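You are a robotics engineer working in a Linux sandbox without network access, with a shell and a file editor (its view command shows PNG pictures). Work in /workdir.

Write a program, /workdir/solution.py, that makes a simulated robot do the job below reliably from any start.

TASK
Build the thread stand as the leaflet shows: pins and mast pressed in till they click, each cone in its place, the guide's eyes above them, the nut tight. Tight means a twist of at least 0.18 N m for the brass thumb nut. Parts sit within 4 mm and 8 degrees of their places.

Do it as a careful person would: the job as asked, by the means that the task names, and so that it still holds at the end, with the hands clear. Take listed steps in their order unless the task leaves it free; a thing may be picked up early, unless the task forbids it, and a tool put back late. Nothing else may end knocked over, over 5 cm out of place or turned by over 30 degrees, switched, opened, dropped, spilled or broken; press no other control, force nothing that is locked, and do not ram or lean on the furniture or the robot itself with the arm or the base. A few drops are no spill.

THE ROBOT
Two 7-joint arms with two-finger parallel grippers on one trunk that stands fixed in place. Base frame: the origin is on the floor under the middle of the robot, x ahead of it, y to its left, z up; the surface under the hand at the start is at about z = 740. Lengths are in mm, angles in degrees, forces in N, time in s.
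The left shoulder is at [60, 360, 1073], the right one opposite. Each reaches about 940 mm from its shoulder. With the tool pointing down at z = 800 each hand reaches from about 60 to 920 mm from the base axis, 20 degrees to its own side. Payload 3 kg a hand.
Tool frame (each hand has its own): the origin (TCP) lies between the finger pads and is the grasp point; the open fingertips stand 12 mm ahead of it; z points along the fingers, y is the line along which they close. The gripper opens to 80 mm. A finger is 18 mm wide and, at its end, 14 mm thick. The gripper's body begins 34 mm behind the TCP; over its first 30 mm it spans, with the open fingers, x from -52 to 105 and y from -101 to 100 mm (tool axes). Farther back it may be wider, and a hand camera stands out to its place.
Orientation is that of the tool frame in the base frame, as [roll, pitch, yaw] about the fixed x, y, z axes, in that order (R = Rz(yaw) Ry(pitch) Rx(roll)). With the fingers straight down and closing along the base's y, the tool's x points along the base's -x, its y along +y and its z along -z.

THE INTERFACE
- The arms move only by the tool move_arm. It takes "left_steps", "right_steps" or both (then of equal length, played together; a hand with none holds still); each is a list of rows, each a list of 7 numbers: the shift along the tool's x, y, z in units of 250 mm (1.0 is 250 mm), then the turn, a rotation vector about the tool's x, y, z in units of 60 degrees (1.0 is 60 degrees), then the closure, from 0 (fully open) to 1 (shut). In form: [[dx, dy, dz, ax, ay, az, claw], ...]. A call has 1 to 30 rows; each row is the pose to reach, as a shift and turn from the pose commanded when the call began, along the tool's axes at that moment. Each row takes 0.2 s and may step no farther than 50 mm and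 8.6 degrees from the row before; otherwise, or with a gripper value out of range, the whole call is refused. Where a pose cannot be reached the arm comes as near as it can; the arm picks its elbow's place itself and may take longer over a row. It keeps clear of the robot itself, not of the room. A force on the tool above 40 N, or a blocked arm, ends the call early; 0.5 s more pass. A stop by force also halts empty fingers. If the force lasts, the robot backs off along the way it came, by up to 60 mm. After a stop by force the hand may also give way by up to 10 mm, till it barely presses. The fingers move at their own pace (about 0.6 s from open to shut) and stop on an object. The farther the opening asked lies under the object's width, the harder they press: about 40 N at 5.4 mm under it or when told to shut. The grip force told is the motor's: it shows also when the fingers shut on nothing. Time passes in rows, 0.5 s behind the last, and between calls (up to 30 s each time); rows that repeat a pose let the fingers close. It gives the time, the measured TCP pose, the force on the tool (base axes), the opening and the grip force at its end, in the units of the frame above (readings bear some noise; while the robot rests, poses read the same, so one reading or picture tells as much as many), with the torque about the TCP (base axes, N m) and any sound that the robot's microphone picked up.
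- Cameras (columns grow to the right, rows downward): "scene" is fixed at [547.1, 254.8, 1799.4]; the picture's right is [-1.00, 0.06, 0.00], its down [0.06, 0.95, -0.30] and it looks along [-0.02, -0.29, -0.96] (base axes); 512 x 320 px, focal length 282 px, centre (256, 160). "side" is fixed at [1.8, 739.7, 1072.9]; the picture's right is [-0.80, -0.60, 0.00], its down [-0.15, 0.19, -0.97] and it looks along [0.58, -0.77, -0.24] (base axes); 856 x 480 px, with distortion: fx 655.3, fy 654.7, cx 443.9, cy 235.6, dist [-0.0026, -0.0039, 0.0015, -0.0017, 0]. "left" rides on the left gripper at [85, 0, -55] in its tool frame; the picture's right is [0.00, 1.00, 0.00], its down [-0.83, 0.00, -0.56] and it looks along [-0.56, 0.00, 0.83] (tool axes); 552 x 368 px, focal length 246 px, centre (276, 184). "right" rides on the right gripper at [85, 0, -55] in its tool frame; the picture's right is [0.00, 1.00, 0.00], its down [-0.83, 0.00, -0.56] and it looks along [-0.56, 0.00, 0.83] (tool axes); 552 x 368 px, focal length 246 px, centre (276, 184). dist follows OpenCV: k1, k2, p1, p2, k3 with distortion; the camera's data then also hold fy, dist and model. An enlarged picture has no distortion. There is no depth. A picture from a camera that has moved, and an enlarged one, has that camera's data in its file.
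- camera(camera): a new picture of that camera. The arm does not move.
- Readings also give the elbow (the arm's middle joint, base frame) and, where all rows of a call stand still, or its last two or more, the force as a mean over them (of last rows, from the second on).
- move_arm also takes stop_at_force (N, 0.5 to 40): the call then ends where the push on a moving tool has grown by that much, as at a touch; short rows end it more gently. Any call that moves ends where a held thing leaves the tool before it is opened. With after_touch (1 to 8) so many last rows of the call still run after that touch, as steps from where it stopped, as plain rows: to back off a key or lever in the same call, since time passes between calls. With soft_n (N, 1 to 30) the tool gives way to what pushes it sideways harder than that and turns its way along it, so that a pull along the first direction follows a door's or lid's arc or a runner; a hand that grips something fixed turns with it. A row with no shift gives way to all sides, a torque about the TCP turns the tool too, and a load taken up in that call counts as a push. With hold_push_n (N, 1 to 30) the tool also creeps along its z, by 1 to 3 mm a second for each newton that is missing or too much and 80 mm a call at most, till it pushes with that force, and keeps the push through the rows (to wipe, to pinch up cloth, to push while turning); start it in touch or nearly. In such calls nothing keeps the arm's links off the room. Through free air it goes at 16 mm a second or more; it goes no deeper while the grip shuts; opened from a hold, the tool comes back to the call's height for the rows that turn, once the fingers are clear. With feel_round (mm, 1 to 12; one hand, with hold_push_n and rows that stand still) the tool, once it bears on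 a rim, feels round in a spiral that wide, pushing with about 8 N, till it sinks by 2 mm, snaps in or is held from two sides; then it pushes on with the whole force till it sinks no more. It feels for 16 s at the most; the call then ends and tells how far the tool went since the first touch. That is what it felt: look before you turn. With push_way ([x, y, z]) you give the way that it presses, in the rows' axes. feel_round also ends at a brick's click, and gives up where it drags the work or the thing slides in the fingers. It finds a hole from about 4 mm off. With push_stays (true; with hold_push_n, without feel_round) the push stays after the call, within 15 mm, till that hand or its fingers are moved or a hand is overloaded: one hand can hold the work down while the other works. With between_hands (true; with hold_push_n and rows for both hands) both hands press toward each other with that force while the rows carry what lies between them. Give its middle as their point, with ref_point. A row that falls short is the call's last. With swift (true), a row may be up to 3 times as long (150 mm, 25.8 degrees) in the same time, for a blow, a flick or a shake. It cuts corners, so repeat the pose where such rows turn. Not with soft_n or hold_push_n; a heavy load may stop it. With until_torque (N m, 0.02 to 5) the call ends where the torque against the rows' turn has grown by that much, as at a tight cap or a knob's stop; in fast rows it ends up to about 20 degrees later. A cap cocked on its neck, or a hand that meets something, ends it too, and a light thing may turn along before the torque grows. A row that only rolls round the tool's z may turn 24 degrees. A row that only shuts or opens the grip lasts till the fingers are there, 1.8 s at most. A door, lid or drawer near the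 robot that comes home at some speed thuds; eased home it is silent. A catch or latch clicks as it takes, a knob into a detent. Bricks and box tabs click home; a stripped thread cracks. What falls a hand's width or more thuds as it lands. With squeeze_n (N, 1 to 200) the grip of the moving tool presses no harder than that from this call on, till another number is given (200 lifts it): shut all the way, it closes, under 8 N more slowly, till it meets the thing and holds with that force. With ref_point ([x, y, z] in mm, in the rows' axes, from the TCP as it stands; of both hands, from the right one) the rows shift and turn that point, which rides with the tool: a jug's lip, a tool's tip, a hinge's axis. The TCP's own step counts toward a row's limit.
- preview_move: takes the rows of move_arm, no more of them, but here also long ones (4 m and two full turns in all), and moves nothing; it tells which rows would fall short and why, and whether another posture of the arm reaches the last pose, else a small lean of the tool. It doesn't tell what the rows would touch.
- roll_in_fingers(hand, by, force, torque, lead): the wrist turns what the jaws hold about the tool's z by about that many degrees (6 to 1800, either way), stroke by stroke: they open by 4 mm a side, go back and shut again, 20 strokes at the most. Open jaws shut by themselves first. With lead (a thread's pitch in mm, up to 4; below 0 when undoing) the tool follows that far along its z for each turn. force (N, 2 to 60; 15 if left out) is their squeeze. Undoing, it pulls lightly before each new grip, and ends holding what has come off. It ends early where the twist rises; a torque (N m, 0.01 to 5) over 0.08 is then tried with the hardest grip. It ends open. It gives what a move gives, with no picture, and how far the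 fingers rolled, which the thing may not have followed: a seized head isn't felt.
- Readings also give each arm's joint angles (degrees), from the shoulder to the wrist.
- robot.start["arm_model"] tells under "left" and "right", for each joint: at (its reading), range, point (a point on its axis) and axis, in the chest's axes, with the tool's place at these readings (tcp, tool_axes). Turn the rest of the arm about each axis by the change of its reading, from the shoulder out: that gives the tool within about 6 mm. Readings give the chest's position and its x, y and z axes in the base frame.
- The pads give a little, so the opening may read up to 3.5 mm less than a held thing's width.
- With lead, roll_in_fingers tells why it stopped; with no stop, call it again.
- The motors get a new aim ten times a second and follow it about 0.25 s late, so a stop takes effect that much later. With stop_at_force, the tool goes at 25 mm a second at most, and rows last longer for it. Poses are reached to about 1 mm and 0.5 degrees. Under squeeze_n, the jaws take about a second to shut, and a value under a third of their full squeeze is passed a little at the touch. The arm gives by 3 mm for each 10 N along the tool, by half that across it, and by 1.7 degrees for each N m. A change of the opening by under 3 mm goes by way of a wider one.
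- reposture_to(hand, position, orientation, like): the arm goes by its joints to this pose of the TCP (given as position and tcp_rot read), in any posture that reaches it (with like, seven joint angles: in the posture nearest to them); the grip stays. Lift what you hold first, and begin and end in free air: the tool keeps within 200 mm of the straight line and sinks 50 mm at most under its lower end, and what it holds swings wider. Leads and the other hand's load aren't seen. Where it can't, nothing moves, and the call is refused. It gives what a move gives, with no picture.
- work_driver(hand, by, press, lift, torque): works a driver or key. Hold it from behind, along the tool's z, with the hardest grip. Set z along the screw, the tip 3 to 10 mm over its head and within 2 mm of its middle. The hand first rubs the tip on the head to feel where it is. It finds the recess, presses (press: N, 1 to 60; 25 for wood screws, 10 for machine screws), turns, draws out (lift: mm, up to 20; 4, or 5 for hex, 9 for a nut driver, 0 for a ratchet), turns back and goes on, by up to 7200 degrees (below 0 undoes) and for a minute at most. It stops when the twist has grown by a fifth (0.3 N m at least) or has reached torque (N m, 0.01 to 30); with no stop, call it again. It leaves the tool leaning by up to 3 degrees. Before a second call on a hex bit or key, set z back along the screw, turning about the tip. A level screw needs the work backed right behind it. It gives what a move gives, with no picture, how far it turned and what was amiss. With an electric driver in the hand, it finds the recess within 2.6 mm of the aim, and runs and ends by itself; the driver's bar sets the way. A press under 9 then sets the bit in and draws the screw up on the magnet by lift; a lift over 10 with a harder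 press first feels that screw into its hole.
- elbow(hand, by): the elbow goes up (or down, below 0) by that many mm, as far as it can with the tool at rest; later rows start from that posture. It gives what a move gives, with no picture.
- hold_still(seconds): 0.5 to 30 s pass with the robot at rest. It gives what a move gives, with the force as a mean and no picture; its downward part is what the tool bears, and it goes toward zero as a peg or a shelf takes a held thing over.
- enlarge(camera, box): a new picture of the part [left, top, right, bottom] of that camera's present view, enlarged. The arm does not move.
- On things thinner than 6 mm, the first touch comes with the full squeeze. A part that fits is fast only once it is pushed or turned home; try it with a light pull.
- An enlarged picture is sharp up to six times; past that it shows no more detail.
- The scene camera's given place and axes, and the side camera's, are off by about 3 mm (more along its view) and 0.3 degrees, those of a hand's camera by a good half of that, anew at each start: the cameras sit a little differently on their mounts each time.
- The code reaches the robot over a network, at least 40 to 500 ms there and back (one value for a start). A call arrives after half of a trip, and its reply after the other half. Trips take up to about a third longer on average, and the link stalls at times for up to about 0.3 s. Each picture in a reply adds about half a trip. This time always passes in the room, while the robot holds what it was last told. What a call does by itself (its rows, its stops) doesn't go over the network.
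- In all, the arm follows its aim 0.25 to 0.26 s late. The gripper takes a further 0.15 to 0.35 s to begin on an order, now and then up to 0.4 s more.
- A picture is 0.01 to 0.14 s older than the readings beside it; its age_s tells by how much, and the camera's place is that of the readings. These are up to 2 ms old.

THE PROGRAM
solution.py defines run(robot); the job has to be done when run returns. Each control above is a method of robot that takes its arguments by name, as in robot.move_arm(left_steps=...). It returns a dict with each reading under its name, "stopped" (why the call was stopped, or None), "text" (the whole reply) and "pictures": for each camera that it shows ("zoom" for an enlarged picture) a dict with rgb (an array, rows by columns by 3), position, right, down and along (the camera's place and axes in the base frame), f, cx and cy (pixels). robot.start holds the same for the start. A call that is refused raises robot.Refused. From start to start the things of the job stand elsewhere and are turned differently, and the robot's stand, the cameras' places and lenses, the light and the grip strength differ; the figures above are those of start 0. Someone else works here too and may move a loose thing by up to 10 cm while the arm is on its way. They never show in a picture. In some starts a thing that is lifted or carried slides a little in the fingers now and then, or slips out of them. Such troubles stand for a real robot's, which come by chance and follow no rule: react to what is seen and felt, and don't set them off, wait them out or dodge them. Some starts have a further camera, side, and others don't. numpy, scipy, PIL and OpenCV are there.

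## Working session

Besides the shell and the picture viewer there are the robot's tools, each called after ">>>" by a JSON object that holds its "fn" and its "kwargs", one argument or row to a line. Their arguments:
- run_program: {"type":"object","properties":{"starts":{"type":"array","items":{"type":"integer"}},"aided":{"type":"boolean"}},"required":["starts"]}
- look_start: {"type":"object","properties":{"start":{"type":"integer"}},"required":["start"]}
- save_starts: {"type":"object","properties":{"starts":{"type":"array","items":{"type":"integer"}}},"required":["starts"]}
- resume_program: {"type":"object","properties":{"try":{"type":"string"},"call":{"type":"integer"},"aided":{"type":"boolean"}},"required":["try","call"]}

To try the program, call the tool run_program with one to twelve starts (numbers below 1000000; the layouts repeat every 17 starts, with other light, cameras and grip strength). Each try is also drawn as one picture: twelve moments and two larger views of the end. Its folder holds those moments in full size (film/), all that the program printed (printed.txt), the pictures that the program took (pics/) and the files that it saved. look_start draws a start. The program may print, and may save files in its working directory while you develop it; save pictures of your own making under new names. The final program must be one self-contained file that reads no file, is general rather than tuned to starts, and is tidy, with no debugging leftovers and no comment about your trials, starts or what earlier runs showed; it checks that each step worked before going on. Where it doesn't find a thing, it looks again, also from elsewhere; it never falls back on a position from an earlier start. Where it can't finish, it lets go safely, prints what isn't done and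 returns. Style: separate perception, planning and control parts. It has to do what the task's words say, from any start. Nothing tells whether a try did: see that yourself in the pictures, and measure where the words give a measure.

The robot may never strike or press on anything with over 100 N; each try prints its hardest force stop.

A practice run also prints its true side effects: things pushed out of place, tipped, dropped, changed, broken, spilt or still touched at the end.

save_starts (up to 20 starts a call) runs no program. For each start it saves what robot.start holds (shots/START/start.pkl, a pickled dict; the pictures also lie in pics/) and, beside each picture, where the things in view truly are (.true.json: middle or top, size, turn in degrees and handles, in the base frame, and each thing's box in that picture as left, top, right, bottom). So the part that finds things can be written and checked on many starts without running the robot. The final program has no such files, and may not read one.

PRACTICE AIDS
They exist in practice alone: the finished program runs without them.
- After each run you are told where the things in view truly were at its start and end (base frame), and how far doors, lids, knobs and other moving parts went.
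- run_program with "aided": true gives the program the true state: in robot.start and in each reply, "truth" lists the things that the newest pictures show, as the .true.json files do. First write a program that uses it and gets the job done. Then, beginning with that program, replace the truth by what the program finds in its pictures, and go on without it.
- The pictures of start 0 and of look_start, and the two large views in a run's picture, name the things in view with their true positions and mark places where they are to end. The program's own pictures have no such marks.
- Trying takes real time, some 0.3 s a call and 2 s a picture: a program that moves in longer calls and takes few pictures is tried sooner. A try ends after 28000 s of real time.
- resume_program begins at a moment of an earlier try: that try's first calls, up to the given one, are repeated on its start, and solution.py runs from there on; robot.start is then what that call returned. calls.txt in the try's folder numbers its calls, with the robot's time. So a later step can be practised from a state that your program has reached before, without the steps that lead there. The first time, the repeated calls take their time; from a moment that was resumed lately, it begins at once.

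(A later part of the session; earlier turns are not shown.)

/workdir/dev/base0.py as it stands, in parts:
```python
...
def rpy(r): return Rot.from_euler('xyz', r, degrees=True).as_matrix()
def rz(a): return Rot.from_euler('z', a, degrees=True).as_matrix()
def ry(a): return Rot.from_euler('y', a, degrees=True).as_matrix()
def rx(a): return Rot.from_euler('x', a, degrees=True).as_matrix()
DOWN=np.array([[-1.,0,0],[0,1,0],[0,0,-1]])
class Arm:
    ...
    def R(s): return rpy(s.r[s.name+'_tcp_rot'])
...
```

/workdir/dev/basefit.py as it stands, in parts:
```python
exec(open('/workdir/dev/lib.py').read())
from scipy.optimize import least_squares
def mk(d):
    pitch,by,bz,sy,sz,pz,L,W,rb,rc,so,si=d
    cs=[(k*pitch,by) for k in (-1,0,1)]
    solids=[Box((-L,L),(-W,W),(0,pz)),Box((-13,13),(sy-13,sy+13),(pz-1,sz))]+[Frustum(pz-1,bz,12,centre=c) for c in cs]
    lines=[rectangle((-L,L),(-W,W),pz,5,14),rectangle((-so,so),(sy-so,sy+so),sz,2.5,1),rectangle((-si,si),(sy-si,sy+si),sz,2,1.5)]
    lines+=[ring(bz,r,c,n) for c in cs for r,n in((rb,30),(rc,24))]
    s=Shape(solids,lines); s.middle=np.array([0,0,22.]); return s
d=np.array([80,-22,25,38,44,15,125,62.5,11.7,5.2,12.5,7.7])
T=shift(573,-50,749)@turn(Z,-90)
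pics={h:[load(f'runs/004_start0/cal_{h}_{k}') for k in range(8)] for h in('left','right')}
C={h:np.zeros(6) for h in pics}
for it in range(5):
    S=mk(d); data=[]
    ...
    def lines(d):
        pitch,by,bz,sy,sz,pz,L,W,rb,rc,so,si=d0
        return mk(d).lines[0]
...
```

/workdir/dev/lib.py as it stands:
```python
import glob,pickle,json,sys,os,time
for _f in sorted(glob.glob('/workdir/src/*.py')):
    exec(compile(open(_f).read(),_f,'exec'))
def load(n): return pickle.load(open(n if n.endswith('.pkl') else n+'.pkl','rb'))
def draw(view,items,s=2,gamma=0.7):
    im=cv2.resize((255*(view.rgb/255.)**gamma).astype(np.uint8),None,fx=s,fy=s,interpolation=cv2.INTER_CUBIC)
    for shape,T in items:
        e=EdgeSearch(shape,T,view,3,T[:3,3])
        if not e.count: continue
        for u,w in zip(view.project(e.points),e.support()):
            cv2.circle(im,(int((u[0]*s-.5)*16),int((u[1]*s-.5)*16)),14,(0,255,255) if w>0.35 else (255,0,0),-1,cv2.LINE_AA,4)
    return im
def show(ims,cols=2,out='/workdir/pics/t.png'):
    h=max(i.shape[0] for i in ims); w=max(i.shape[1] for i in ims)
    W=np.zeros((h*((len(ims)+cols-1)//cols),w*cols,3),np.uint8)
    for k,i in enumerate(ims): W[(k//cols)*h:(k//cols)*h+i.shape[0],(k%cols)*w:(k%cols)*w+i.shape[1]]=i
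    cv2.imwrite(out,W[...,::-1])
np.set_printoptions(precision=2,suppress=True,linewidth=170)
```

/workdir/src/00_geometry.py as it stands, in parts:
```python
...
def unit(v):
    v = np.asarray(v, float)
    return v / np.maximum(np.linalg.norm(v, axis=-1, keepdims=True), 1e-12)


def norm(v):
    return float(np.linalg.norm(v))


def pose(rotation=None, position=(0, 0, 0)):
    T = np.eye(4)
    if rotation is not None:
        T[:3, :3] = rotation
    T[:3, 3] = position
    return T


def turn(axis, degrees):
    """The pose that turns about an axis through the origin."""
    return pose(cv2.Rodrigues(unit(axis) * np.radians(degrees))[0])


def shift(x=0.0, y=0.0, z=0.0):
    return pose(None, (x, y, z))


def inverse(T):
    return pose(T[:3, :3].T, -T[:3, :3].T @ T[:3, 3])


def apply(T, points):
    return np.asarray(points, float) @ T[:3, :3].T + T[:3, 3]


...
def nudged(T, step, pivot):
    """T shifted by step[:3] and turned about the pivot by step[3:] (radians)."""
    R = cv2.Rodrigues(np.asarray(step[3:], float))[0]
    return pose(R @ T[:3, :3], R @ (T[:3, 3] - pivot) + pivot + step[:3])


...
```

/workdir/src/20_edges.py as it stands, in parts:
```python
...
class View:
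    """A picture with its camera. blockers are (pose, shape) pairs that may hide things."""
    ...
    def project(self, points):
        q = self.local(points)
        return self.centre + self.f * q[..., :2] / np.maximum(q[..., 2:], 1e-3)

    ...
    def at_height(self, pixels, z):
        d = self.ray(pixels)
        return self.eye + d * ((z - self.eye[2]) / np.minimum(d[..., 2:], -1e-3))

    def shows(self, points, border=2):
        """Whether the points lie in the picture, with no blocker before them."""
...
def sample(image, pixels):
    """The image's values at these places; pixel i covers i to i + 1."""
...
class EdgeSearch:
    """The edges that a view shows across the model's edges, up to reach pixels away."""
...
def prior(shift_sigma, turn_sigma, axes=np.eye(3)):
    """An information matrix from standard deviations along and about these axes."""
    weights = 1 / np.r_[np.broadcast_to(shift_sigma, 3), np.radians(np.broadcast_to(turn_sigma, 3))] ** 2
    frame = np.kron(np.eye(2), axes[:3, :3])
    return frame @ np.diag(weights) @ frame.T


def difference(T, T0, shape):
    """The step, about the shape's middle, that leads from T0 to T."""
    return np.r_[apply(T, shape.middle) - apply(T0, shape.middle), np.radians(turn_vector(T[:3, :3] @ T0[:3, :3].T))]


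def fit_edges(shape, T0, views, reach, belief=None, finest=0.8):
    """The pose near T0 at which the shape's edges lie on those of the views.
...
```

View /workdir/pics/t.png

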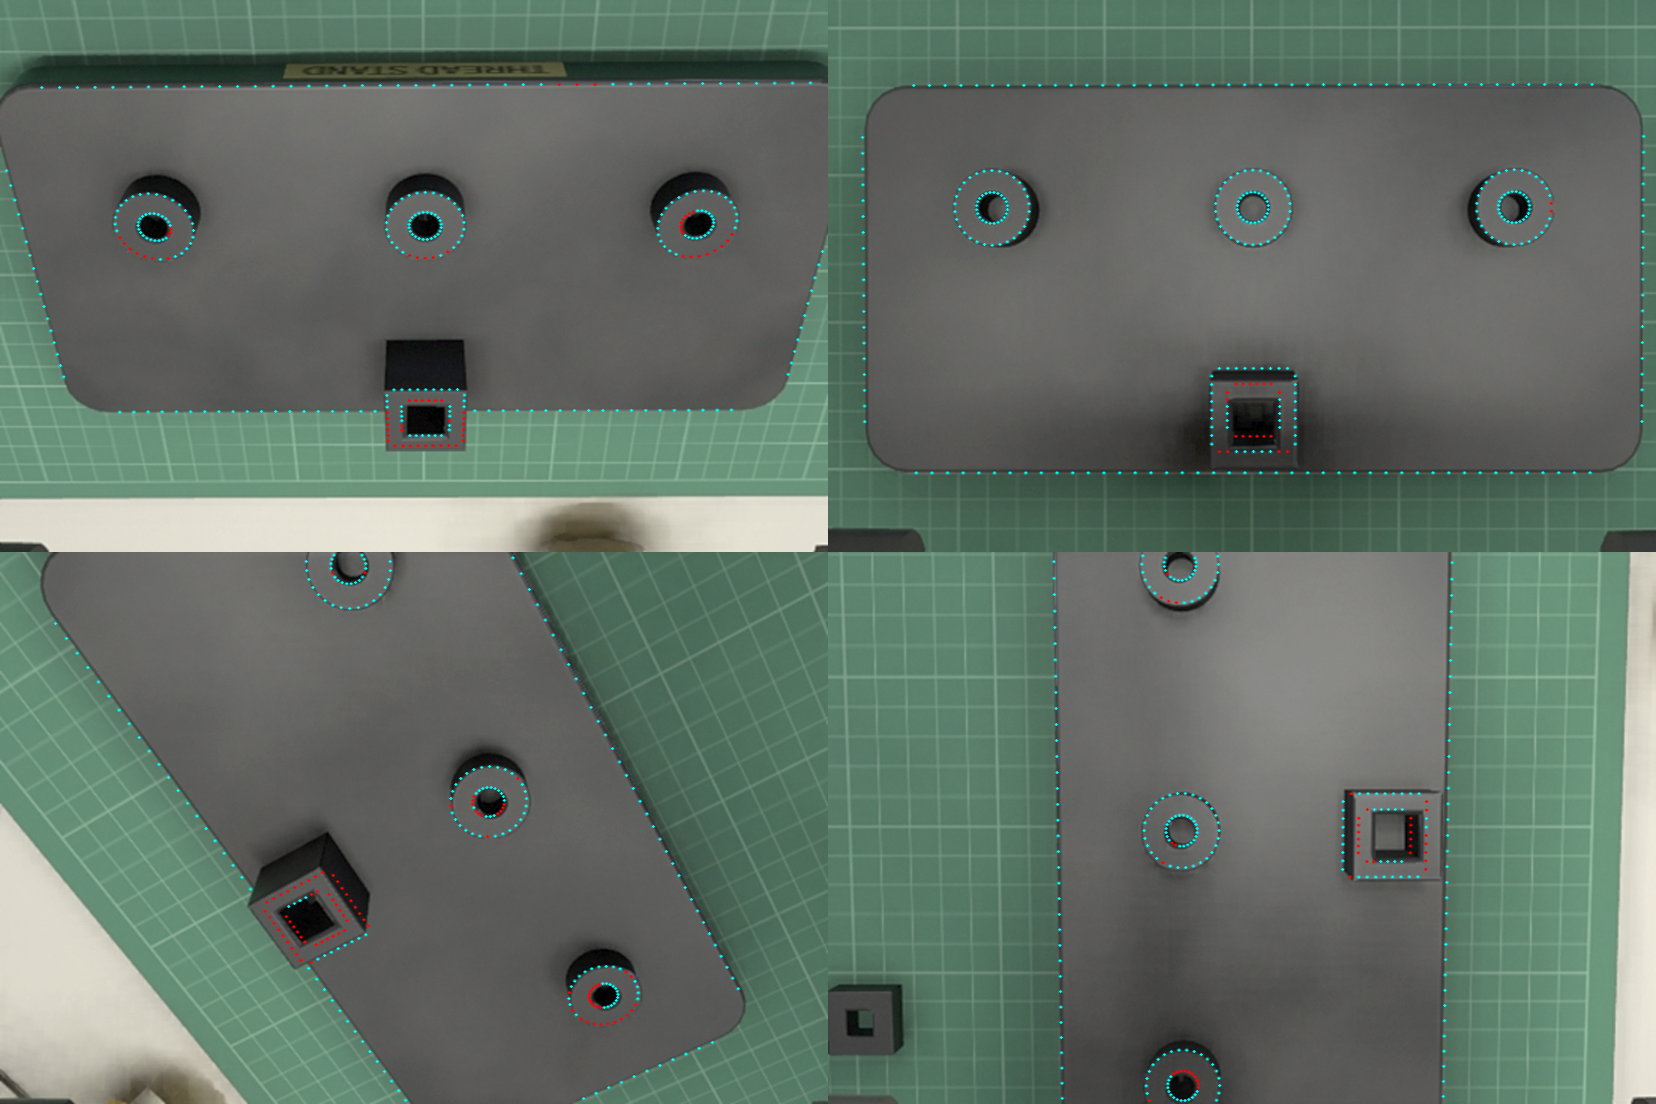

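```bash
cd /workdir; sed -i 's/d=np.array(\[80,-22,25,38,44,15,125,62.5,11.7,5.2,12.5,7.7\])/d=np.array([80,-22,26,42,44,14,125,62.5,11.7,5.2,12.5,7.7])/' dev/basefit.py; python3 dev/basefit.py | head -24
cat dev/base0.py > solution.py; cat >> solution.py <<'E'
import time
def run(robot):
    log=open('log.txt','w')
    def P(*a): print(*a,file=log,flush=True)
    np.set_printoptions(precision=2,suppress=True,linewidth=170)
    r=robot.start
    p=np.array(r['left_position']); R=rpy(r['left_tcp_rot'])
    def mv(p1,R1,hold=0,step=40):
        nonlocal p,R
        d=R.T@(np.array(p1,float)-p); w=Rot.from_matrix(R.T@R1).as_rotvec(degrees=True)
        n=max(1,int(np.ceil(max(np.linalg.norm(d)/step,np.linalg.norm(w)/8))))
        rows=[[float(x) for x in list(d*k/n/250)+list(w*k/n/60)+[0]] for k in range(1,n+1)]
        r=robot.move_arm(left_steps=rows+[rows[-1]]*hold); p,R=np.array(p1,float),R1
        rep('move',r)
    def rep(n,r):
        P(n,r['time'],np.array(r['left_position'])-p,Rot.from_matrix(rpy(r['left_tcp_rot'])@R.T).as_rotvec(degrees=True),r['left_force'])
    def hs(n=3,s=0.5):
        for i in range(n): rep('  hold',robot.hold_still(seconds=s))
    mv([520,300,950],DOWN); hs(4)
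    mv([600,150,900],DOWN); hs(3)
    mv([600,150,860],DOWN); hs(2)
    mv([600,150,900],DOWN,hold=3); hs(2)
    P('small')
    for d in ([0.5,0,0],[0.5,0,0],[0.5,0,0],[0,0.5,0],[0,0.5,0],[0,-1,0],[0,-1,0],[-1,0,0],[0,0,-1],[0,0,-1],[0,0,-5],[0,0,-5],[0,0,0],[0,0,0]):
        P(d); mv(p+d,R); hs(1)
    P('slow')
    mv(p+[0,0,60],R,step=4); hs(1)
    mv(p+[0,0,-60],R,step=4); hs(1)
    mv(p+[0,0,60],R,step=4); hs(1)
    mv(p+[0,0,-60],R,step=10); hs(1)
    P('rot')
    mv(p,rz(60)@R); hs(2)
    mv(p,rx(0.5)@R); hs(1)
    mv(p,rx(-0.3)@R); hs(1)
    mv(p,ry(0.3)@R); hs(1)
E
```

```text
[ 80.02 -21.94  27.8   41.9   44.    16.1  124.76  62.15  11.53   4.94  12.58   7.55] [572.94 -49.25 750.76] [  0.06   0.24 -90.14] 2.0736352537720677
[ 80.22 -22.24  27.61  41.54  44.    16.38 124.88  62.2   11.51   4.88  12.6    7.53] [573.03 -49.27 751.09] [ -0.4    0.56 -90.05] 0.8924824997557992
[ 80.25 -22.25  27.81  41.55  44.    16.67 124.86  62.16  11.5    4.82  12.67   7.5 ] [573.03 -49.31 750.78] [ -0.35   0.5  -90.03] 0.8768628447154881
[ 80.3  -22.26  27.81  41.57  44.    16.73 124.89  62.18  11.5    4.8   12.69   7.47] [573.02 -49.31 750.71] [ -0.36   0.51 -90.04] 0.8710294788007664
[ 80.31 -22.27  27.79  41.58  44.    16.75 124.92  62.19  11.5    4.79  12.7    7.47] [573.02 -49.31 750.7 ] [ -0.36   0.51 -90.04] 0.8684821930949507
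left [-2.06  0.24 -3.3 ] [ 0.06 -0.1   0.12]
right [-1.38 -0.4  -2.47] [0.17 0.17 0.15]
left [ 0.04 -0.01  0.    0.   -0.    0.11] 0.68
left [-0.06  0.21  0.    0.    0.   -0.01] 0.77
left [ 0.07 -0.06  0.    0.    0.   -0.03] 0.76
left [-0.37  0.3  -0.   -0.   -0.   -0.02] 0.67
left [-0.51 -0.24  0.    0.   -0.   -0.03] 0.66
left [-0.29 -0.53  0.   -0.   -0.   -0.02] 0.78
left [-0.2  -0.24  0.    0.    0.   -0.02] 0.67
left [-0.45  0.14  0.   -0.    0.    0.13] 0.67
right [ 0.15 -0.06  0.    0.   -0.    0.13] 0.65
right [-0.07 -0.03  0.    0.    0.   -0.04] 0.76
right [ 0.04 -0.07 -0.    0.    0.   -0.07] 0.76
right [ 0.47 -0.36 -0.   -0.   -0.   -0.07] 0.62
right [ 0.21  0.47 -0.    0.   -0.   -0.  ] 0.61
right [ 0.25  0.23  0.   -0.   -0.   -0.03] 0.75
right [ 0.14  0.31 -0.    0.01  0.    0.  ] 0.64
right [ 0.23 -0.24 -0.   -0.    0.    0.08] 0.64
left [ 85.5    0.21 -54.7 ] [-26.84 -26.86  87.02]
```

>>> {"fn": "run_program", "kwargs": {
  "starts": [3],
  "aided": true
}}

```text
start 3: the program ran to its end; ended at 71 s after 60 calls; force stops 0; side effects: none; picture: runs/005_start3/film.png
truly, at the start (base frame, mm): thread stand base middle [549.0, 121.0, 771.0], turned 89.0 degrees; grey cone disc middle [442.0, 548.0, 744.0], turned 11.0 degrees; white cone insert middle [615.0, -246.0, 768.0], turned -180.0 degrees; red thread cone middle [548.0, -124.0, 800.0], turned -118.0 degrees; grey cone disc middle [526.0, 300.0, 753.0], turned -12.0 degrees; white cone insert middle [396.0, -206.0, 768.0], turned -134.0 degrees; yellow thread cone middle [381.0, -77.0, 800.0], turned 91.0 degrees; grey cone disc middle [550.0, 425.0, 753.0], turned -133.0 degrees; white cone insert middle [659.0, -93.0, 768.0], turned -19.0 degrees;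 blue thread cone middle [683.0, 51.0, 800.0], turned 171.0 degrees; thread guide middle [399.0, 78.0, 754.0], turned -93.0 degrees; steel spool pin middle [648.0, 410.0, 804.0], turned -90.0 degrees; steel spool pin middle [648.0, 370.0, 804.0], turned -90.0 degrees; steel spool pin middle [648.0, 330.0, 804.0], turned -90.0 degrees; square mast middle [378.0, 294.0, 769.0], turned 110.0 degrees; brass thumb nut middle [419.0, -289.0, 747.0], turned -66.0 degrees
truly, at the end (base frame, mm): thread stand base middle [549.0, 121.0, 771.0], turned 89.0 degrees; grey cone disc middle [442.0, 548.0, 744.0], turned 11.0 degrees; white cone insert middle [615.0, -246.0, 768.0], turned -180.0 degrees; red thread cone middle [548.0, -124.0, 800.0], turned -118.0 degrees; grey cone disc middle [526.0, 300.0, 753.0], turned -12.0 degrees; white cone insert middle [396.0, -206.0, 768.0], turned -134.0 degrees; yellow thread cone middle [381.0, -77.0, 800.0], turned 91.0 degrees; grey cone disc middle [550.0, 425.0, 753.0], turned -133.0 degrees; white cone insert middle [659.0, -93.0, 768.0], turned -19.0 degrees; blue thread cone middle [683.0, 51.0, 800.0], turned 171.0 degrees; thread guide middle [399.0, 78.0, 754.0], turned -93.0 degrees; steel spool pin middle [648.0, 410.0, 804.0], turned -90.0 degrees; steel spool pin middle [648.0, 370.0, 804.0], turned -90.0 degrees; steel spool pin middle [648.0, 330.0, 804.0], turned -90.0 degrees; square mast middle [378.0, 294.0, 769.0], turned 110.0 degrees; brass thumb nut middle [419.0, -289.0, 747.0], turned -66.0 degrees
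```

```bash
cd /workdir; d=$(ls -d runs/*|tail -1); cat $d/log.txt | cut -d'[' -f1-3
```

```text
move 1.2 [ 0.4 -1.5 -0.3] [-0.   0.1  0. ] 
  hold 2.3 [ 0.1 -1.3 -0.7] [-0. -0.  0.] 
  hold 3.4 [ 0.1 -1.3 -0.7] [-0. -0.  0.] 
  hold 4.5 [ 0.1 -1.3 -0.7] [-0. -0.  0.] 
  hold 5.5 [ 0.1 -1.4 -0.7] [-0. -0.  0.] 
move 7.1 [-1.1  1.2 -1.9] [0.2 0.1 0.1] 
  hold 8.2 [-1.3  1.6 -1.9] [0. 0. 0.] 
  hold 9.3 [-1.3  1.6 -1.9] [0. 0. 0.] 
  hold 10.4 [-1.3  1.6 -1.9] [0. 0. 0.] 
move 11.3 [ 1.1  1.7 -1.8] [-0.   0.1  0.1] 
  hold 12.4 [ 1.1  1.7 -1.6] [0. 0. 0.] 
  hold 13.5 [ 1.1  1.7 -1.6] [0. 0. 0.] 
move 14.9 [-0.4  1.4 -0.7] [0.  0.  0.1] 
  hold 16.0 [-0.4  1.4 -0.8] [0.  0.  0.1] 
  hold 17.1 [-0.4  1.4 -0.8] [0.  0.  0.1] 
small
[0.5, 0, 0]
move 17.9 [-0.2  0.8 -0.6] [0. 0. 0.] 
  hold 18.9 [-0.1  0.8 -0.6] [0. 0. 0.] 
[0.5, 0, 0]
move 19.8 [-0.1  0.  -0.7] [0. 0. 0.] 
  hold 20.9 [-0.1  0.  -0.6] [0. 0. 0.] 
[0.5, 0, 0]
move 21.6 [-0.6 -0.1 -0.6] [0. 0. 0.] 
  hold 22.7 [-0.6  0.  -0.6] [0. 0. 0.] 
[0, 0.5, 0]
move 23.5 [0.3 0.2 0.4] [0.  0.  0.1] 
  hold 24.6 [0.3 0.2 0.4] [0. 0. 0.] 
[0, 0.5, 0]
move 25.4 [ 0.3 -0.3  0.4] [0. 0. 0.] 
  hold 26.5 [ 0.3 -0.3  0.4] [0. 0. 0.] 
[0, -1, 0]
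move 27.3 [0.3 0.7 0.4] [0. 0. 0.] 
  hold 28.4 [0.3 0.7 0.4] [0. 0. 0.] 
[0, -1, 0]
move 29.2 [0.1 0.1 0.3] [0. 0. 0.] 
  hold 30.3 [0.1 0.1 0.3] [0. 0. 0.] 
[-1, 0, 0]
move 31.1 [ 0.2 -0.5  0.6] [0. 0. 0.] 
  hold 32.2 [ 0.2 -0.4  0.6] [0. 0. 0.] 
[0, 0, -1]
move 33.0 [ 0.2 -0.2  0.4] [0. 0. 0.] 
  hold 34.1 [ 0.2 -0.2  0.5] [0. 0. 0.] 
[0, 0, -1]
move 34.9 [ 0.3 -0.4  0.2] [0. 0. 0.] 
  hold 36.0 [ 0.4 -0.4  0.4] [0. 0. 0.] 
[0, 0, -5]
move 36.8 [ 0.2 -0.4 -0.4] [0. 0. 0.] 
  hold 37.9 [ 0.1 -0.4 -0.5] [0. 0. 0.] 
[0, 0, -5]
move 38.6 [ 0.6 -0.5 -0.4] [0. 0. 0.] 
  hold 39.7 [ 0.6 -0.4 -0.4] [0. 0. 0.] 
[0, 0, 0]
move 40.5 [ 0.6 -0.5 -0.4] [0. 0. 0.] 
  hold 41.6 [ 0.6 -0.4 -0.4] [0. 0. 0.] 
[0, 0, 0]
move 42.4 [ 0.6 -0.5 -0.4] [0. 0. 0.] 
  hold 43.5 [ 0.6 -0.5 -0.4] [0. 0. 0.] 
slow
move 47.1 [ 0.7  0.7 -0.2] [0. 0. 0.] 
  hold 48.2 [ 0.5  0.8 -0.5] [0.  0.  0.1] 
move 51.8 [0.  0.7 0.2] [0. 0. 0.] 
  hold 52.9 [-0.1  0.7  0.4] [0. 0. 0.] 
move 56.5 [ 1.1 -0.3  0.1] [0. 0. 0.] 
  hold 57.6 [ 1.1 -0.3 -0.1] [0. 0. 0.] 
move 59.4 [ 0.6 -0.8 -1.1] [0. 0. 0.] 
  hold 60.5 [ 0.6 -0.7 -1. ] [0. 0. 0.] 
rot
move 62.7 [-0.2 -0.5  0.6] [-0.14 -0.04  0.  ] 
  hold 63.8 [ 0.3 -0.4  0.5] [-0.14 -0.04 -0.1 ] 
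  hold 64.8 [ 0.3 -0.4  0.6] [-0.14 -0.04 -0.1 ] 
move 65.6 [ 0.2 -0.6  0.6] [-0.02 -0.16 -0.  ] 
  hold 66.7 [ 0.3 -0.5  0.6] [ 0.03 -0.08 -0.1 ] 
move 67.5 [ 0.  -0.7 -0.4] [ 0.33 -0.08 -0.1 ] 
  hold 68.6 [ 0.  -0.7 -0.3] [ 0.33 -0.08 -0.1 ] 
move 69.4 [ 0.1 -0.6 -0.4] [-0.05 -0.04 -0.1 ] 
  hold 70.5 [ 0.1 -0.6 -0.3] [-0.05 -0.04 -0.1 ] 
```

```bash
cd /workdir; cat > dev/basefit2.py <<'E'
src=open('/workdir/dev/basefit.py').read()
exec(src[:src.index('for it in range(5)')])
st=load('shots/0/start')
def jac(h,q,P):
    m=st['arm_model'][h]; T=np.eye(4); cols=[]
    for k in range(7):
        a=T[:3,:3]@np.array(m['axis'][k]); p=apply(T,m['point'][k])+[0,0,1073]
        cols.append((a,p))
        T=T@shift(*m['point'][k])@turn(m['axis'][k],q[k]-m['at'][k])@shift(*(-np.array(m['point'][k])))
    return cols, apply(T,m['tcp'])+[0,0,1073]
for h in pics:
    for p in pics[h]: print(h,p['joints'],jac(h,p['joints'],0)[1]-p['tcp'])
d=np.array([80,-22,27,42,44,16,124.7,62.2,11.5,4.9,12.6,7.5])
mode=sys.argv[1]
poses={}
S=mk(d); data=[]
for h in pics:
    for k,p in enumerate(pics[h]):
        v=View(p); f=fit_edges(S,T,[v],5,prior(5,1)); f=fit_edges(S,f.T,[v],1,prior(5,1))
        e=EdgeSearch(S,f.T,v,3,f.T[:3,3])
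        w=e.strength*np.exp(-.5*(e.places/1.5)**2); kk=w.argmax(1); ok=w.max(1)>.3
        allp=apply(f.T,S.lines[0]); idx=np.array([np.argmin(np.linalg.norm(allp-q,axis=1)) for q in e.points])
        u=v.project(e.points); al=unit(v.project(e.points+.1*(S.lines[1][idx]@f.T[:3,:3].T))-u); n=np.c_[-al[:,1],al[:,0]]
        off=e.places[np.arange(len(kk)),kk]
        data.append((h,v,idx[ok],(u+n*off[:,None])[ok],n[ok],f,jac(h,p['joints'],0)[0]))
        print(h,k,difference(f.T,T,S)*[1,1,1,57.3,57.3,57.3],round(f.score,2),off[ok].std().round(2))
P0=mk(d).lines[0]; dP=np.stack([(mk(d+1e-3*e).lines[0]-P0)/1e-3 for e in np.eye(12)],-1)
for mode in ('free','cam','joints','focal'):
    def res(x,split=False):
        Tn=nudged(T,x[:6],T[:3,3]); P=apply(Tn,P0+dP@x[18:30]); out=[]
        for i,(h,v,idx,tgt,n,f,J) in enumerate(data):
            cam=v.told; o=h=='right'
            if mode=='joints':
                for (a,p),dq in zip(J,x[30+7*o:37+7*o]): cam=nudged(cam,np.r_[0,0,0,a*dq/57.3],p)
            v.camera=cam@nudged(np.eye(4),x[6+6*o:12+6*o] if mode!='free' else x[30+6*i:36+6*i],np.zeros(3))
            u=v.project(P[idx])
            if mode=='focal': u=v.centre+(u-v.centre)*(1+x[30+3*o]/100)+x[31+3*o:33+3*o]*v.f/246
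            out.append(((u-tgt)*n).sum(1))
        if split: return out
        return np.r_[np.concatenate(out),x[18+4]*100,x[18+6]*100,x[18:30]*0.1,x[2]*100,x[3:5]*10000,x[30:]*(2 if mode=='joints' else .01),x[:18]*.01]
    r=least_squares(res,np.zeros(30+{'free':96,'cam':0,'joints':14,'focal':6}[mode]),loss='soft_l1',f_scale=.5,x_scale='jac',max_nfev=30); x=r.x
    print(mode,np.std(np.concatenate(res(x,True))).round(3),np.array([o.std() for o in res(x,True)]),'\n ',d+x[18:30],'\n ',x[:6],x[6:12]*[1,1,1,57,57,57],x[12:18]*[1,1,1,57,57,57],'\n ',x[30:] if mode!='free' else '')
E
python3 dev/basefit2.py x
```

```text
left [21.2, 15.4, 23.8, 116.0, -7.8, 50.3, 48.8] [-0.77  0.27 -0.59]
left [21.8, 61.0, 21.7, 42.5, 1.1, 106.4, 37.5] [-0.29 -0.17 -0.5 ]
left [25.0, 65.6, 21.7, 26.0, 1.1, 117.4, 39.5] [-0.19 -0.51 -0.2 ]
left [27.2, 25.4, 14.7, 100.4, 4.7, 53.2, 97.7] [-0.21 -0.81 -0.19]
left [14.4, 25.0, 27.1, 100.7, -16.0, 67.2, -12.2] [ 0.29  0.19 -0.26]
left [30.8, 44.9, 24.4, 68.3, -34.8, 95.2, -32.9] [-0.12  0.21 -0.43]
left [15.4, 14.1, 25.2, 119.1, -7.9, 48.5, 15.4] [-0.66 -0.33 -0.21]
left [29.3, 22.2, 17.6, 106.5, -8.5, 52.9, 80.5] [ 0.11  0.39 -0.58]
right [14.6, 4.7, 21.4, 129.3, -2.4, 46.3, 37.6] [ 0.81 -0.17  0.46]
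right [12.5, 44.3, 18.1, 70.9, 3.2, 96.5, 28.7] [ 0.75 -0.62  0.61]
right [13.1, 41.1, 18.7, 60.4, 4.6, 109.7, 31.2] [ 0.48 -0.05 -0.42]
right [6.5, 14.5, 25.2, 114.8, -12.2, 61.5, -21.8] [-0.43  0.38 -0.34]
right [18.8, 16.0, 15.1, 114.1, 7.3, 50.1, 88.5] [0.21 0.34 0.49]
right [8.9, 10.3, 15.9, 125.0, 41.1, 39.6, 83.5] [-0.44 -0.01  0.18]
right [20.9, 11.3, 17.6, 122.2, -4.9, 47.0, 71.3] [ 0.14 -0.17 -0.5 ]
right [12.1, 4.2, 19.2, 131.3, -1.8, 44.7, 2.7] [-0.14  0.82  0.43]
left 0 [1.59 3.22 0.64 0.15 0.74 0.27] 0.63 0.79
left 1 [ 0.08  3.38 -0.28  0.22  0.23  0.07] 0.77 0.45
left 2 [ 0.27  3.2  -0.15  0.25  0.2   0.06] 0.79 0.43
left 3 [-1.51  4.27 -2.46  0.83 -0.46  0.17] 0.61 0.89
left 4 [2.27 0.84 0.36 0.22 0.32 0.15] 0.64 0.77
left 5 [ 2.26 -0.11 -0.49 -0.03 -0.37  0.07] 0.79 0.54
left 6 [2.59 1.97 0.42 0.2  0.72 0.22] 0.63 0.76
left 7 [-0.18  3.76  0.3   0.07  0.77  0.15] 0.63 0.77
right 0 [ 2.7   1.02  1.27 -0.02  0.38  0.17] 0.6 0.78
right 1 [ 1.17  1.18  0.65 -0.03 -0.03  0.08] 0.77 0.39
right 2 [ 1.63  0.81  0.68  0.04 -0.29  0.04] 0.78 0.37
right 3 [ 1.65  3.47 -1.41  0.73 -0.78  0.18] 0.59 0.88
right 4 [ 2.56 -1.89 -2.06 -0.88 -0.71 -0.24] 0.58 0.8
right 5 [ 0.72 -0.47  0.65 -0.26 -0.1   0.08] 0.76 0.53
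right 6 [ 2.69  0.34  1.02 -0.12  0.57  0.05] 0.59 0.8
right 7 [2.28 1.87 1.02 0.05 0.41 0.06] 0.6 0.78
free 0.627 [0.72 0.4  0.43 0.77 0.74 0.52 0.72 0.68 0.72 0.34 0.42 0.78 0.74 0.52 0.7  0.71] 
  [ 80.14 -22.07  27.59  41.85  44.    16.66 124.7   62.08  11.49   4.84  12.6    7.55] 
  [ 0.9   0.28  0.    0.    0.   -0.  ] [ 0.  0.  0. -0. -0. -0.] [-0.  0. -0. -0. -0. -0.] 
  
cam 0.911 [0.78 0.64 0.52 1.19 1.13 0.88 0.86 0.95 0.82 0.49 0.55 1.18 1.2  0.76 0.91 0.99] 
  [ 80.08 -22.    28.76  42.1   44.14  17.53 124.7   61.96  11.49   4.82  12.66   7.52] 
  [0.03 0.69 0.84 0.   0.   0.  ] [-1.8  -0.52 -2.52 -0.06 -0.14  0.01] [-1.34 -0.79 -1.96  0.11  0.17  0.02] 
  []
joints 0.713 [0.79 0.5  0.56 0.86 0.88 0.56 0.79 0.75 0.73 0.38 0.45 0.85 1.   0.64 0.73 0.73] 
  [ 80.06 -22.09  28.01  41.83  44.    16.79 124.7   62.    11.46   4.83  12.64   7.53] 
  [-1.58  1.08  0.    0.    0.01  0.  ] [-1.7  -0.7  -3.14 -0.08 -0.21 -0.02] [-7.66  0.16 -3.01  0.06  2.55 -3.56] 
  [ 0.06  0.23 -0.08 -0.08  0.07  0.08  0.1   0.32  0.32 -0.26 -0.08  0.08  0.11  4.28]
focal 0.9 [0.79 0.57 0.51 1.2  1.1  0.85 0.83 0.98 0.81 0.5  0.52 1.19 1.2  0.81 0.86 0.96] 
  [ 80.05 -22.04  28.77  42.1   44.14  17.51 124.7   61.96  11.48   4.81  12.68   7.54] 
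  [0.05 0.67 0.83 0.   0.   0.  ] [-2.59 -0.55 -3.7  -0.16 -0.38  0.07] [-1.45 -0.71 -2.6  -0.66  0.02  0.07] 
  [ 0.4  -1.74  0.38  0.18 -0.73  3.44]
```

```bash
cd /workdir; cat > dev/gridcal.py <<'E'
src=open('/workdir/dev/basefit2.py').read()
exec(src[:src.index('for h in pics:\n    for p in pics[h]: print')])
def ridges(v,G,pitch=10.,reach=3.5):
    # G: mat pose
    corners=apply(inverse(G),v.at_height(np.array([[0,0],[552,0],[0,368],[552,368.]]),G[2,3]))
    lo=np.maximum(corners.min(0)[:2],-400)//pitch; hi=np.minimum(corners.max(0)[:2],400)//pitch
    I,J=[a.ravel() for a in np.meshgrid(np.arange(lo[0],hi[0]+1),np.arange(lo[1],hi[1]+1))]
    P=np.vstack([np.c_[I,J+.5,0*I],np.c_[I+.5,J,0*I]])*pitch; A=np.repeat([X,Y],len(I),0); B=np.repeat([Y,X],len(I),0)
    ok=v.shows(apply(G,P),10); P,A,B=P[ok],A[ok],B[ok]
    s=np.arange(-4.8,4.81,.2)
    pts=P[:,None,None]+s[None,:,None,None]*A[:,None,None]+np.arange(-3,3.1,1)[None,None,:,None]*B[:,None,None]
    val=sample(v.rgb.astype(np.float32),v.project(apply(G,pts)))
    green=((val[...,1]>1.15*val[...,0])&(val[...,1]>35)).all((1,2))
    pr=val.sum(-1).mean(-1); pr/=pr.mean(1,keepdims=True)
    r=-ndimage.gaussian_filter1d(pr,2.5,axis=1,order=2,mode='nearest'); r[:,np.abs(s)>reach]=-1
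    k=np.clip(r.argmax(1),1,len(s)-2); i=np.arange(len(k)); a,b,c=r[i,k-1],r[i,k],r[i,k+1]
    off=s[k]+.2*np.clip((a-c)/(2*np.minimum(a-2*b+c,-1e-9)),-.5,.5)
    ok=green&(b>0.002)&(a>-1)&(c>-1)
    return v.project(apply(G,P+off[:,None]*A))[ok],A[ok],(P*A).sum(1)[ok],off[ok]
C={'left':np.r_[-1.8,-.5,-2.5,np.radians([-.06,-.14,0])],'right':np.r_[-1.3,-.8,-2,np.radians([.11,.17,0])]}
G=shift(570,0,749)
v=View(pics['left'][1],nudged(np.eye(4),C['left'],np.zeros(3)))
for it in range(3):
    u,A,c,off=ridges(v,G,reach=4.7); d=[np.angle(np.exp(2j*np.pi*off[A[:,k]>0]/10).mean())*10/2/np.pi for k in (0,1)]; G=G@shift(*d); print(d,off.std(),len(off))
data=[]
for h in pics:
    for p in pics[h]:
        v=View(p,nudged(np.eye(4),C[h],np.zeros(3))); u,A,c,off=ridges(v,G); data.append((h,v,u,A,c,jac(h,p['joints'],0)[0]))
for mode in ('free','cam','joints','focal'):
    def res(x,split=False):
        Gn=nudged(G,x[:6],G[:3,3]); out=[]
        for i,(h,v,u,A,c,J) in enumerate(data):
            cam=v.told; o=h=='right'
            if mode=='joints':
                for (a,p),dq in zip(J,x[19+7*o:26+7*o]): cam=nudged(cam,np.r_[0,0,0,a*dq/57.3],p)
            v.camera=inverse(Gn)@cam@nudged(np.eye(4),x[6+6*o:12+6*o] if mode!='free' else x[19+6*i:25+6*i],np.zeros(3))
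            if mode=='focal': u=v.centre+(u-v.centre)*(1+x[19+3*o]/100)+x[20+3*o:22+3*o]*v.f/246
            out.append((v.at_height(u,0)*A).sum(1)-c*(1+x[18]/100))
        if split: return out
        return np.r_[np.concatenate(out),x[18]*(.1 if mode!='free' else 100),x[19:]*(1 if mode=='joints' else .01),x[:18]*(.01 if mode!='free' else 100)]
    r=least_squares(res,np.zeros(19+{'free':96,'cam':0,'joints':14,'focal':6}[mode]),loss='soft_l1',f_scale=.1,x_scale='jac',max_nfev=40); x=r.x
    mad=lambda o:1.48*np.median(np.abs(o))
    S6=np.array([1,1,1,57.3,57.3,57.3])
    print(mode,mad(np.concatenate(res(x,True))).round(3),np.array([mad(o) for o in res(x,True)]),'\n ',x[:6]*S6,x[6:12]*S6,x[12:18]*S6,x[18],'\n ',x[19:] if mode!='free' else x[19:].reshape(-1,6)*S6)
E
python3 dev/gridcal.py
```

```text
[np.float64(-2.113756658231487), np.float64(0.7582159962039696)] 1.4794887724977863 226
[np.float64(-0.0026517920954786957), np.float64(0.0007891320195212677)] 0.35882844538387165 221
[np.float64(-0.00017197918674035124), np.float64(-2.8415537444959445e-05)] 0.35881002612249635 221
free 0.126 [0.18 0.13 0.12 0.09 0.08 0.13 0.13 0.14 0.17 0.14 0.13 0.09 0.09 0.13 0.13 0.13] 
  [ 0.  0. -0. -0.  0. -0.] [ 0.  0. -0.  0.  0. -0.] [-0. -0. -0. -0. -0. -0.] -3.8498642477594356e-05 
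  [[-1.52 -0.48 -0.72  0.02 -0.15  0.06]
 [-1.57 -0.02 -1.21  0.03 -0.18  0.06]
 [-1.09 -0.66 -1.09 -0.05 -0.2   0.06]
 [-2.16 -0.03 -0.91  0.03 -0.17  0.06]
 [-1.13 -0.62 -1.35  0.01 -0.17  0.04]
 [-1.77 -0.78 -1.38  0.04 -0.12  0.05]
 [-1.04 -0.41 -1.08  0.02 -0.18  0.05]
 [-1.73  0.07 -0.81  0.04 -0.2   0.04]
 [-0.4  -1.28 -0.54  0.13  0.05  0.06]
 [-0.29 -0.46 -0.27  0.17  0.02  0.07]
 [-0.45 -0.49 -0.35  0.17  0.08  0.04]
 [-0.09 -0.17 -0.3   0.22  0.04  0.06]
 [-0.95 -0.65 -0.92  0.2   0.02  0.05]
 [-1.41 -0.27 -0.31  0.21  0.11  0.05]
 [-0.61 -0.64 -0.84  0.21  0.01  0.05]
 [-0.16 -0.48 -0.62  0.22  0.04  0.04]]
cam 0.341 [0.2  0.25 0.13 0.68 0.39 0.42 0.43 0.63 0.24 0.22 0.14 0.52 0.49 0.26 0.25 0.34] 
  [-0.1  -0.27  0.65  0.05 -0.06  0.08] [-2.27 -0.71 -1.83 -0.08 -0.07 -0.  ] [-1.64  0.34 -1.65  0.29  0.19 -0.02] 0.1195685986373338 
  []
joints 0.148 [0.31 0.19 0.19 0.08 0.12 0.13 0.14 0.21 0.15 0.14 0.14 0.09 0.18 0.13 0.16 0.13] 
  [-0.45  0.1   1.28 -0.    0.04  0.32] [-2.44 -0.02 -1.46  0.06 -0.06 -0.16] [-1.76  0.27 -1.47  0.17  0.32 -0.36] -0.08690085314352569 
  [-0.07 -0.03  0.   -0.07  0.07  0.13 -0.03  0.17  0.04 -0.12 -0.05  0.03  0.09  0.22]
focal 0.334 [0.2  0.28 0.13 0.71 0.36 0.4  0.43 0.64 0.23 0.2  0.14 0.54 0.49 0.25 0.24 0.34] 
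  [-0.09 -0.41  0.65  0.02 -0.06  0.08] [-1.96 -0.84 -1.   -0.06 -0.07 -0.01] [-1.79  0.38 -2.02  0.13  0.05 -0.01] -0.19659132278332858 
  [-0.05 -0.23  0.16 -0.42  0.77 -0.75]
```

```bash
cd /workdir; cat dev/base0.py > solution.py; cat >> solution.py <<'E'
def run(robot):
    r=robot.start; rec=[]
    p=np.array(r['left_position']); R=rpy(r['left_tcp_rot'])
    def mv(p1,R1,hold=0,step=40):
        nonlocal p,R
        d=R.T@(np.array(p1,float)-p); w=Rot.from_matrix(R.T@R1).as_rotvec(degrees=True)
        n=max(1,int(np.ceil(max(np.linalg.norm(d)/step,np.linalg.norm(w)/8))))
        rows=[[float(x) for x in list(d*k/n/250)+list(w*k/n/60)+[0]] for k in range(1,n+1)]
        r=robot.move_arm(left_steps=rows+[rows[-1]]*hold); p,R=np.array(p1,float),R1
        z=robot.enlarge(camera='left',box=[126,30,426,230])['pictures']['zoom']
        rec.append(dict(p=p,R=R,r={k:v for k,v in r.items() if k not in('pictures','truth')},z=z))
    mv([440,360,900],DOWN@ry(20),2)
    for d in [[0,0,0]]*2+[[0.3,0,0]]*8+[[0,0.3,0]]*6+[[0,0,-1]]*4+[[-1,0,0]]*3+[[0,0,-10],[0,0,-10],[0,0,20],[0,0,-20],[0,0,20],[20,0,0],[-20,0,0],[0,20,0],[0,-20,0],[0,0,100],[0,0,-100],[0,0,100],[0,0,-100]]:
        mv(p+d,R,2)
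    pickle.dump(rec,open('rec.pkl','wb'))
E
cat > dev/small.py <<'E'
src=open('/workdir/dev/gridcal.py').read()
exec(open('/workdir/dev/lib.py').read())
from scipy.optimize import least_squares
exec(src[src.index('def ridges'):src.index("C={'left'")])
rec=load(sys.argv[1]+'/rec')
G=shift(450,350,749); v=View(rec[0]['z'])
for it in range(3):
    u,A,c,off=ridges(v,G,reach=4.7); d=[np.angle(np.exp(2j*np.pi*off[A[:,k]>0]/10).mean())*10/2/np.pi for k in (0,1)]; G=G@shift(*d)
first=None
for e in rec:
    v=View(e['z']); u,A,c,off=ridges(v,G)
    def res(x):
        v.camera=inverse(G)@nudged(v.told,x,v.told[:3,3]); return (v.at_height(u,0)*A).sum(1)-c
    x=least_squares(res,np.zeros(6),loss='soft_l1',f_scale=.1,x_scale='jac').x
    true=nudged(v.told,x,v.told[:3,3]); cmd=pose(e['R'],e['p']); rd=pose(Rotation.from_euler('xyz',e['r']['left_tcp_rot'],degrees=True).as_matrix(),e['r']['left_position'])
    if first is None: first=(inverse(true)@cmd,inverse(v.told)@cmd,rd[:3,3]-cmd[:3,3],cmd[:3,3])
    t=(true@first[0])[:3,3]-cmd[:3,3]
    print('cmd',cmd[:3,3]-first[3],'true-cmd',t,'told-cmd',(v.told@first[1])[:3,3]-cmd[:3,3],'read-cmd',rd[:3,3]-cmd[:3,3]-first[2])
E
```

```text
(no output)
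```

>>> {"fn": "run_program", "kwargs": {
  "starts": [3],
  "aided": true
}}

```text
start 3: the program ran to its end; ended at 52 s after 74 calls; force stops 0; side effects: none; picture: runs/006_start3/film.png
truly, at the start (base frame, mm): thread stand base middle [549.0, 121.0, 771.0], turned 89.0 degrees; grey cone disc middle [442.0, 548.0, 744.0], turned 11.0 degrees; white cone insert middle [615.0, -246.0, 768.0], turned -180.0 degrees; red thread cone middle [548.0, -124.0, 800.0], turned -118.0 degrees; grey cone disc middle [526.0, 300.0, 753.0], turned -12.0 degrees; white cone insert middle [396.0, -206.0, 768.0], turned -134.0 degrees; yellow thread cone middle [381.0, -77.0, 800.0], turned 91.0 degrees; grey cone disc middle [550.0, 425.0, 753.0], turned -133.0 degrees; white cone insert middle [659.0, -93.0, 768.0], turned -19.0 degrees; blue thread cone middle [683.0, 51.0, 800.0], turned 171.0 degrees; thread guide middle [399.0, 78.0, 754.0], turned -93.0 degrees; steel spool pin middle [648.0, 410.0, 804.0], turned -90.0 degrees; steel spool pin middle [648.0, 370.0, 804.0], turned -90.0 degrees; steel spool pin middle [648.0, 330.0, 804.0], turned -90.0 degrees; square mast middle [378.0, 294.0, 769.0], turned 110.0 degrees; brass thumb nut middle [419.0, -289.0, 747.0], turned -66.0 degrees
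truly, at the end (base frame, mm): thread stand base middle [549.0, 121.0, 771.0], turned 89.0 degrees; grey cone disc middle [442.0, 548.0, 744.0], turned 11.0 degrees; white cone insert middle [615.0, -246.0, 768.0], turned -180.0 degrees; red thread cone middle [548.0, -124.0, 800.0], turned -118.0 degrees; grey cone disc middle [526.0, 300.0, 753.0], turned -12.0 degrees; white cone insert middle [396.0, -206.0, 768.0], turned -134.0 degrees; yellow thread cone middle [381.0, -77.0, 800.0], turned 91.0 degrees; grey cone disc middle [550.0, 425.0, 753.0], turned -133.0 degrees; white cone insert middle [659.0, -93.0, 768.0], turned -19.0 degrees; blue thread cone middle [683.0, 51.0, 800.0], turned 171.0 degrees; thread guide middle [399.0, 78.0, 754.0], turned -93.0 degrees; steel spool pin middle [648.0, 410.0, 804.0], turned -90.0 degrees; steel spool pin middle [648.0, 370.0, 804.0], turned -90.0 degrees; steel spool pin middle [648.0, 330.0, 804.0], turned -90.0 degrees; square mast middle [378.0, 294.0, 769.0], turned 110.0 degrees; brass thumb nut middle [419.0, -289.0, 747.0], turned -66.0 degrees
```

```bash
cd /workdir; d=$(ls -d runs/*|tail -1); python3 dev/small.py $d
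```

```text
cmd [0. 0. 0.] true-cmd [0. 0. 0.] told-cmd [0. 0. 0.] read-cmd [0. 0. 0.]
cmd [0. 0. 0.] true-cmd [ 0.12 -0.04  0.08] told-cmd [ 0.13 -0.    0.12] read-cmd [ 0.  -0.1  0.2]
cmd [0. 0. 0.] true-cmd [ 0.11 -0.03  0.08] told-cmd [ 0.13 -0.    0.12] read-cmd [ 0.  -0.1  0.2]
cmd [0.3 0.  0. ] true-cmd [-0.21 -0.05  0.08] told-cmd [-0.18 -0.    0.11] read-cmd [-0.3 -0.1  0.2]
cmd [0.6 0.  0. ] true-cmd [-0.49 -0.04  0.08] told-cmd [-0.47 -0.    0.12] read-cmd [-0.6 -0.1  0.2]
cmd [0.9 0.  0. ] true-cmd [-0.82 -0.01  1.1 ] told-cmd [-0.77  0.2   1.03] read-cmd [-0.6 -0.2  1.4]
cmd [1.2 0.  0. ] true-cmd [-0.37  0.66  1.02] told-cmd [-0.27  0.91  0.92] read-cmd [-0.3  0.7  1.2]
cmd [1.5 0.  0. ] true-cmd [-0.61  0.63  1.05] told-cmd [-0.57  0.9   1.03] read-cmd [-0.6  0.7  1.3]
cmd [1.8 0.  0. ] true-cmd [-0.16  1.21  1.05] told-cmd [-0.18  1.41  0.82] read-cmd [-0.1  1.3  1.3]
cmd [2.1 0.  0. ] true-cmd [-0.45  1.22  1.08] told-cmd [-0.47  1.41  0.92] read-cmd [-0.4  1.3  1.4]
cmd [2.4 0.  0. ] true-cmd [-0.2   1.5   1.11] told-cmd [-0.29  1.71  0.91] read-cmd [-0.2  1.6  1.4]
cmd [2.4 0.3 0. ] true-cmd [-0.25  1.15  1.17] told-cmd [-0.27  1.31  1.02] read-cmd [-0.2  1.2  1.5]
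cmd [2.4 0.6 0. ] true-cmd [-0.24  0.85  1.16] told-cmd [-0.27  1.01  0.92] read-cmd [-0.2  0.9  1.4]
cmd [2.4 0.9 0. ] true-cmd [-0.85  1.31  1.2 ] told-cmd [-0.98  1.54  1.12] read-cmd [-1.   1.3  1.5]
cmd [2.4 1.2 0. ] true-cmd [-0.46  1.25  0.66] told-cmd [-0.39  1.55  0.41] read-cmd [-0.6  1.2  1. ]
cmd [2.4 1.5 0. ] true-cmd [-0.47  0.98  0.67] told-cmd [-0.49  1.35  0.41] read-cmd [-0.4  0.9  1.2]
cmd [2.4 1.8 0. ] true-cmd [0.44 1.36 0.62] told-cmd [0.5  1.48 0.3 ] read-cmd [0.3 1.4 1. ]
cmd [ 2.4  1.8 -1. ] true-cmd [0.31 1.37 0.59] told-cmd [0.32 1.51 0.41] read-cmd [0.3 1.3 0.9]
cmd [ 2.4  1.8 -2. ] true-cmd [-0.4   0.74  0.62] told-cmd [-0.47  1.01  0.52] read-cmd [-0.5  0.8  0.9]
cmd [ 2.4  1.8 -3. ] true-cmd [0.04 1.7  0.13] told-cmd [ 0.02  1.78 -0.09] read-cmd [0.2 1.7 0.3]
cmd [ 2.4  1.8 -4. ] true-cmd [0.03 1.68 1.17] told-cmd [0.03 1.68 1.02] read-cmd [0.2 1.6 1.4]
cmd [ 1.4  1.8 -4. ] true-cmd [-0.35  1.75  1.19] told-cmd [-0.49  1.79  1.11] read-cmd [-0.4  2.   1.4]
cmd [ 0.4  1.8 -4. ] true-cmd [0.63 1.76 1.16] told-cmd [0.51 1.78 1.01] read-cmd [0.7 2.  1.3]
cmd [-0.6  1.8 -4. ] true-cmd [0.22 2.04 1.13] told-cmd [0.11 2.1  1.21] read-cmd [0.3 2.  1.4]
cmd [ -0.6   1.8 -14. ] true-cmd [-0.65  2.48  0.71] told-cmd [-0.78  2.78  0.61] read-cmd [-0.5  2.5  1. ]
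cmd [ -0.6   1.8 -24. ] true-cmd [-0.17  2.19  0.53] told-cmd [-0.17  2.41  0.52] read-cmd [-0.2  2.3  0.8]
cmd [-0.6  1.8 -4. ] true-cmd [-0.49  0.69 -0.12] told-cmd [-0.5  0.8 -0.3] read-cmd [-0.4  0.5  0.4]
cmd [ -0.6   1.8 -24. ] true-cmd [-0.19  0.61  0.09] told-cmd [-0.48  0.73 -0.09] read-cmd [-0.2  0.5  0.4]
cmd [-0.6  1.8 -4. ] true-cmd [-0.51  0.72  0.44] told-cmd [-0.51  0.72  0.19] read-cmd [-0.4  0.6  0.8]
cmd [19.4  1.8 -4. ] true-cmd [0.08 0.62 1.19] told-cmd [-0.06  0.69  0.93] read-cmd [0.1 0.7 1.4]
cmd [-0.6  1.8 -4. ] true-cmd [-1.31  0.43  0.79] told-cmd [-1.49  0.51  0.71] read-cmd [-1.3  0.4  1.1]
cmd [-0.6 21.8 -4. ] true-cmd [-1.16  0.75  0.96] told-cmd [-1.49  1.02  0.71] read-cmd [-1.2  0.7  1.2]
cmd [-0.6  1.8 -4. ] true-cmd [-0.86  0.81  1.44] told-cmd [-0.97  0.92  1.32] read-cmd [-0.8  0.6  1.8]
cmd [-0.6  1.8 96. ] true-cmd [-2.16  3.01  0.54] told-cmd [-2.27  3.03  0.53] read-cmd [-2.   3.   0.9]
cmd [-0.6  1.8 -4. ] true-cmd [-1.63  0.48  0.19] told-cmd [-1.77  0.45  0.12] read-cmd [-1.5  0.4  0.4]
cmd [-0.6  1.8 96. ] true-cmd [1.11 2.66 0.18] told-cmd [ 1.31  2.9  -0.09] read-cmd [1.2 2.7 0.5]
cmd [-0.6  1.8 -4. ] true-cmd [-0.15  1.1   0.9 ] told-cmd [-0.39  1.29  0.71] read-cmd [-0.   1.1  1.2]
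```

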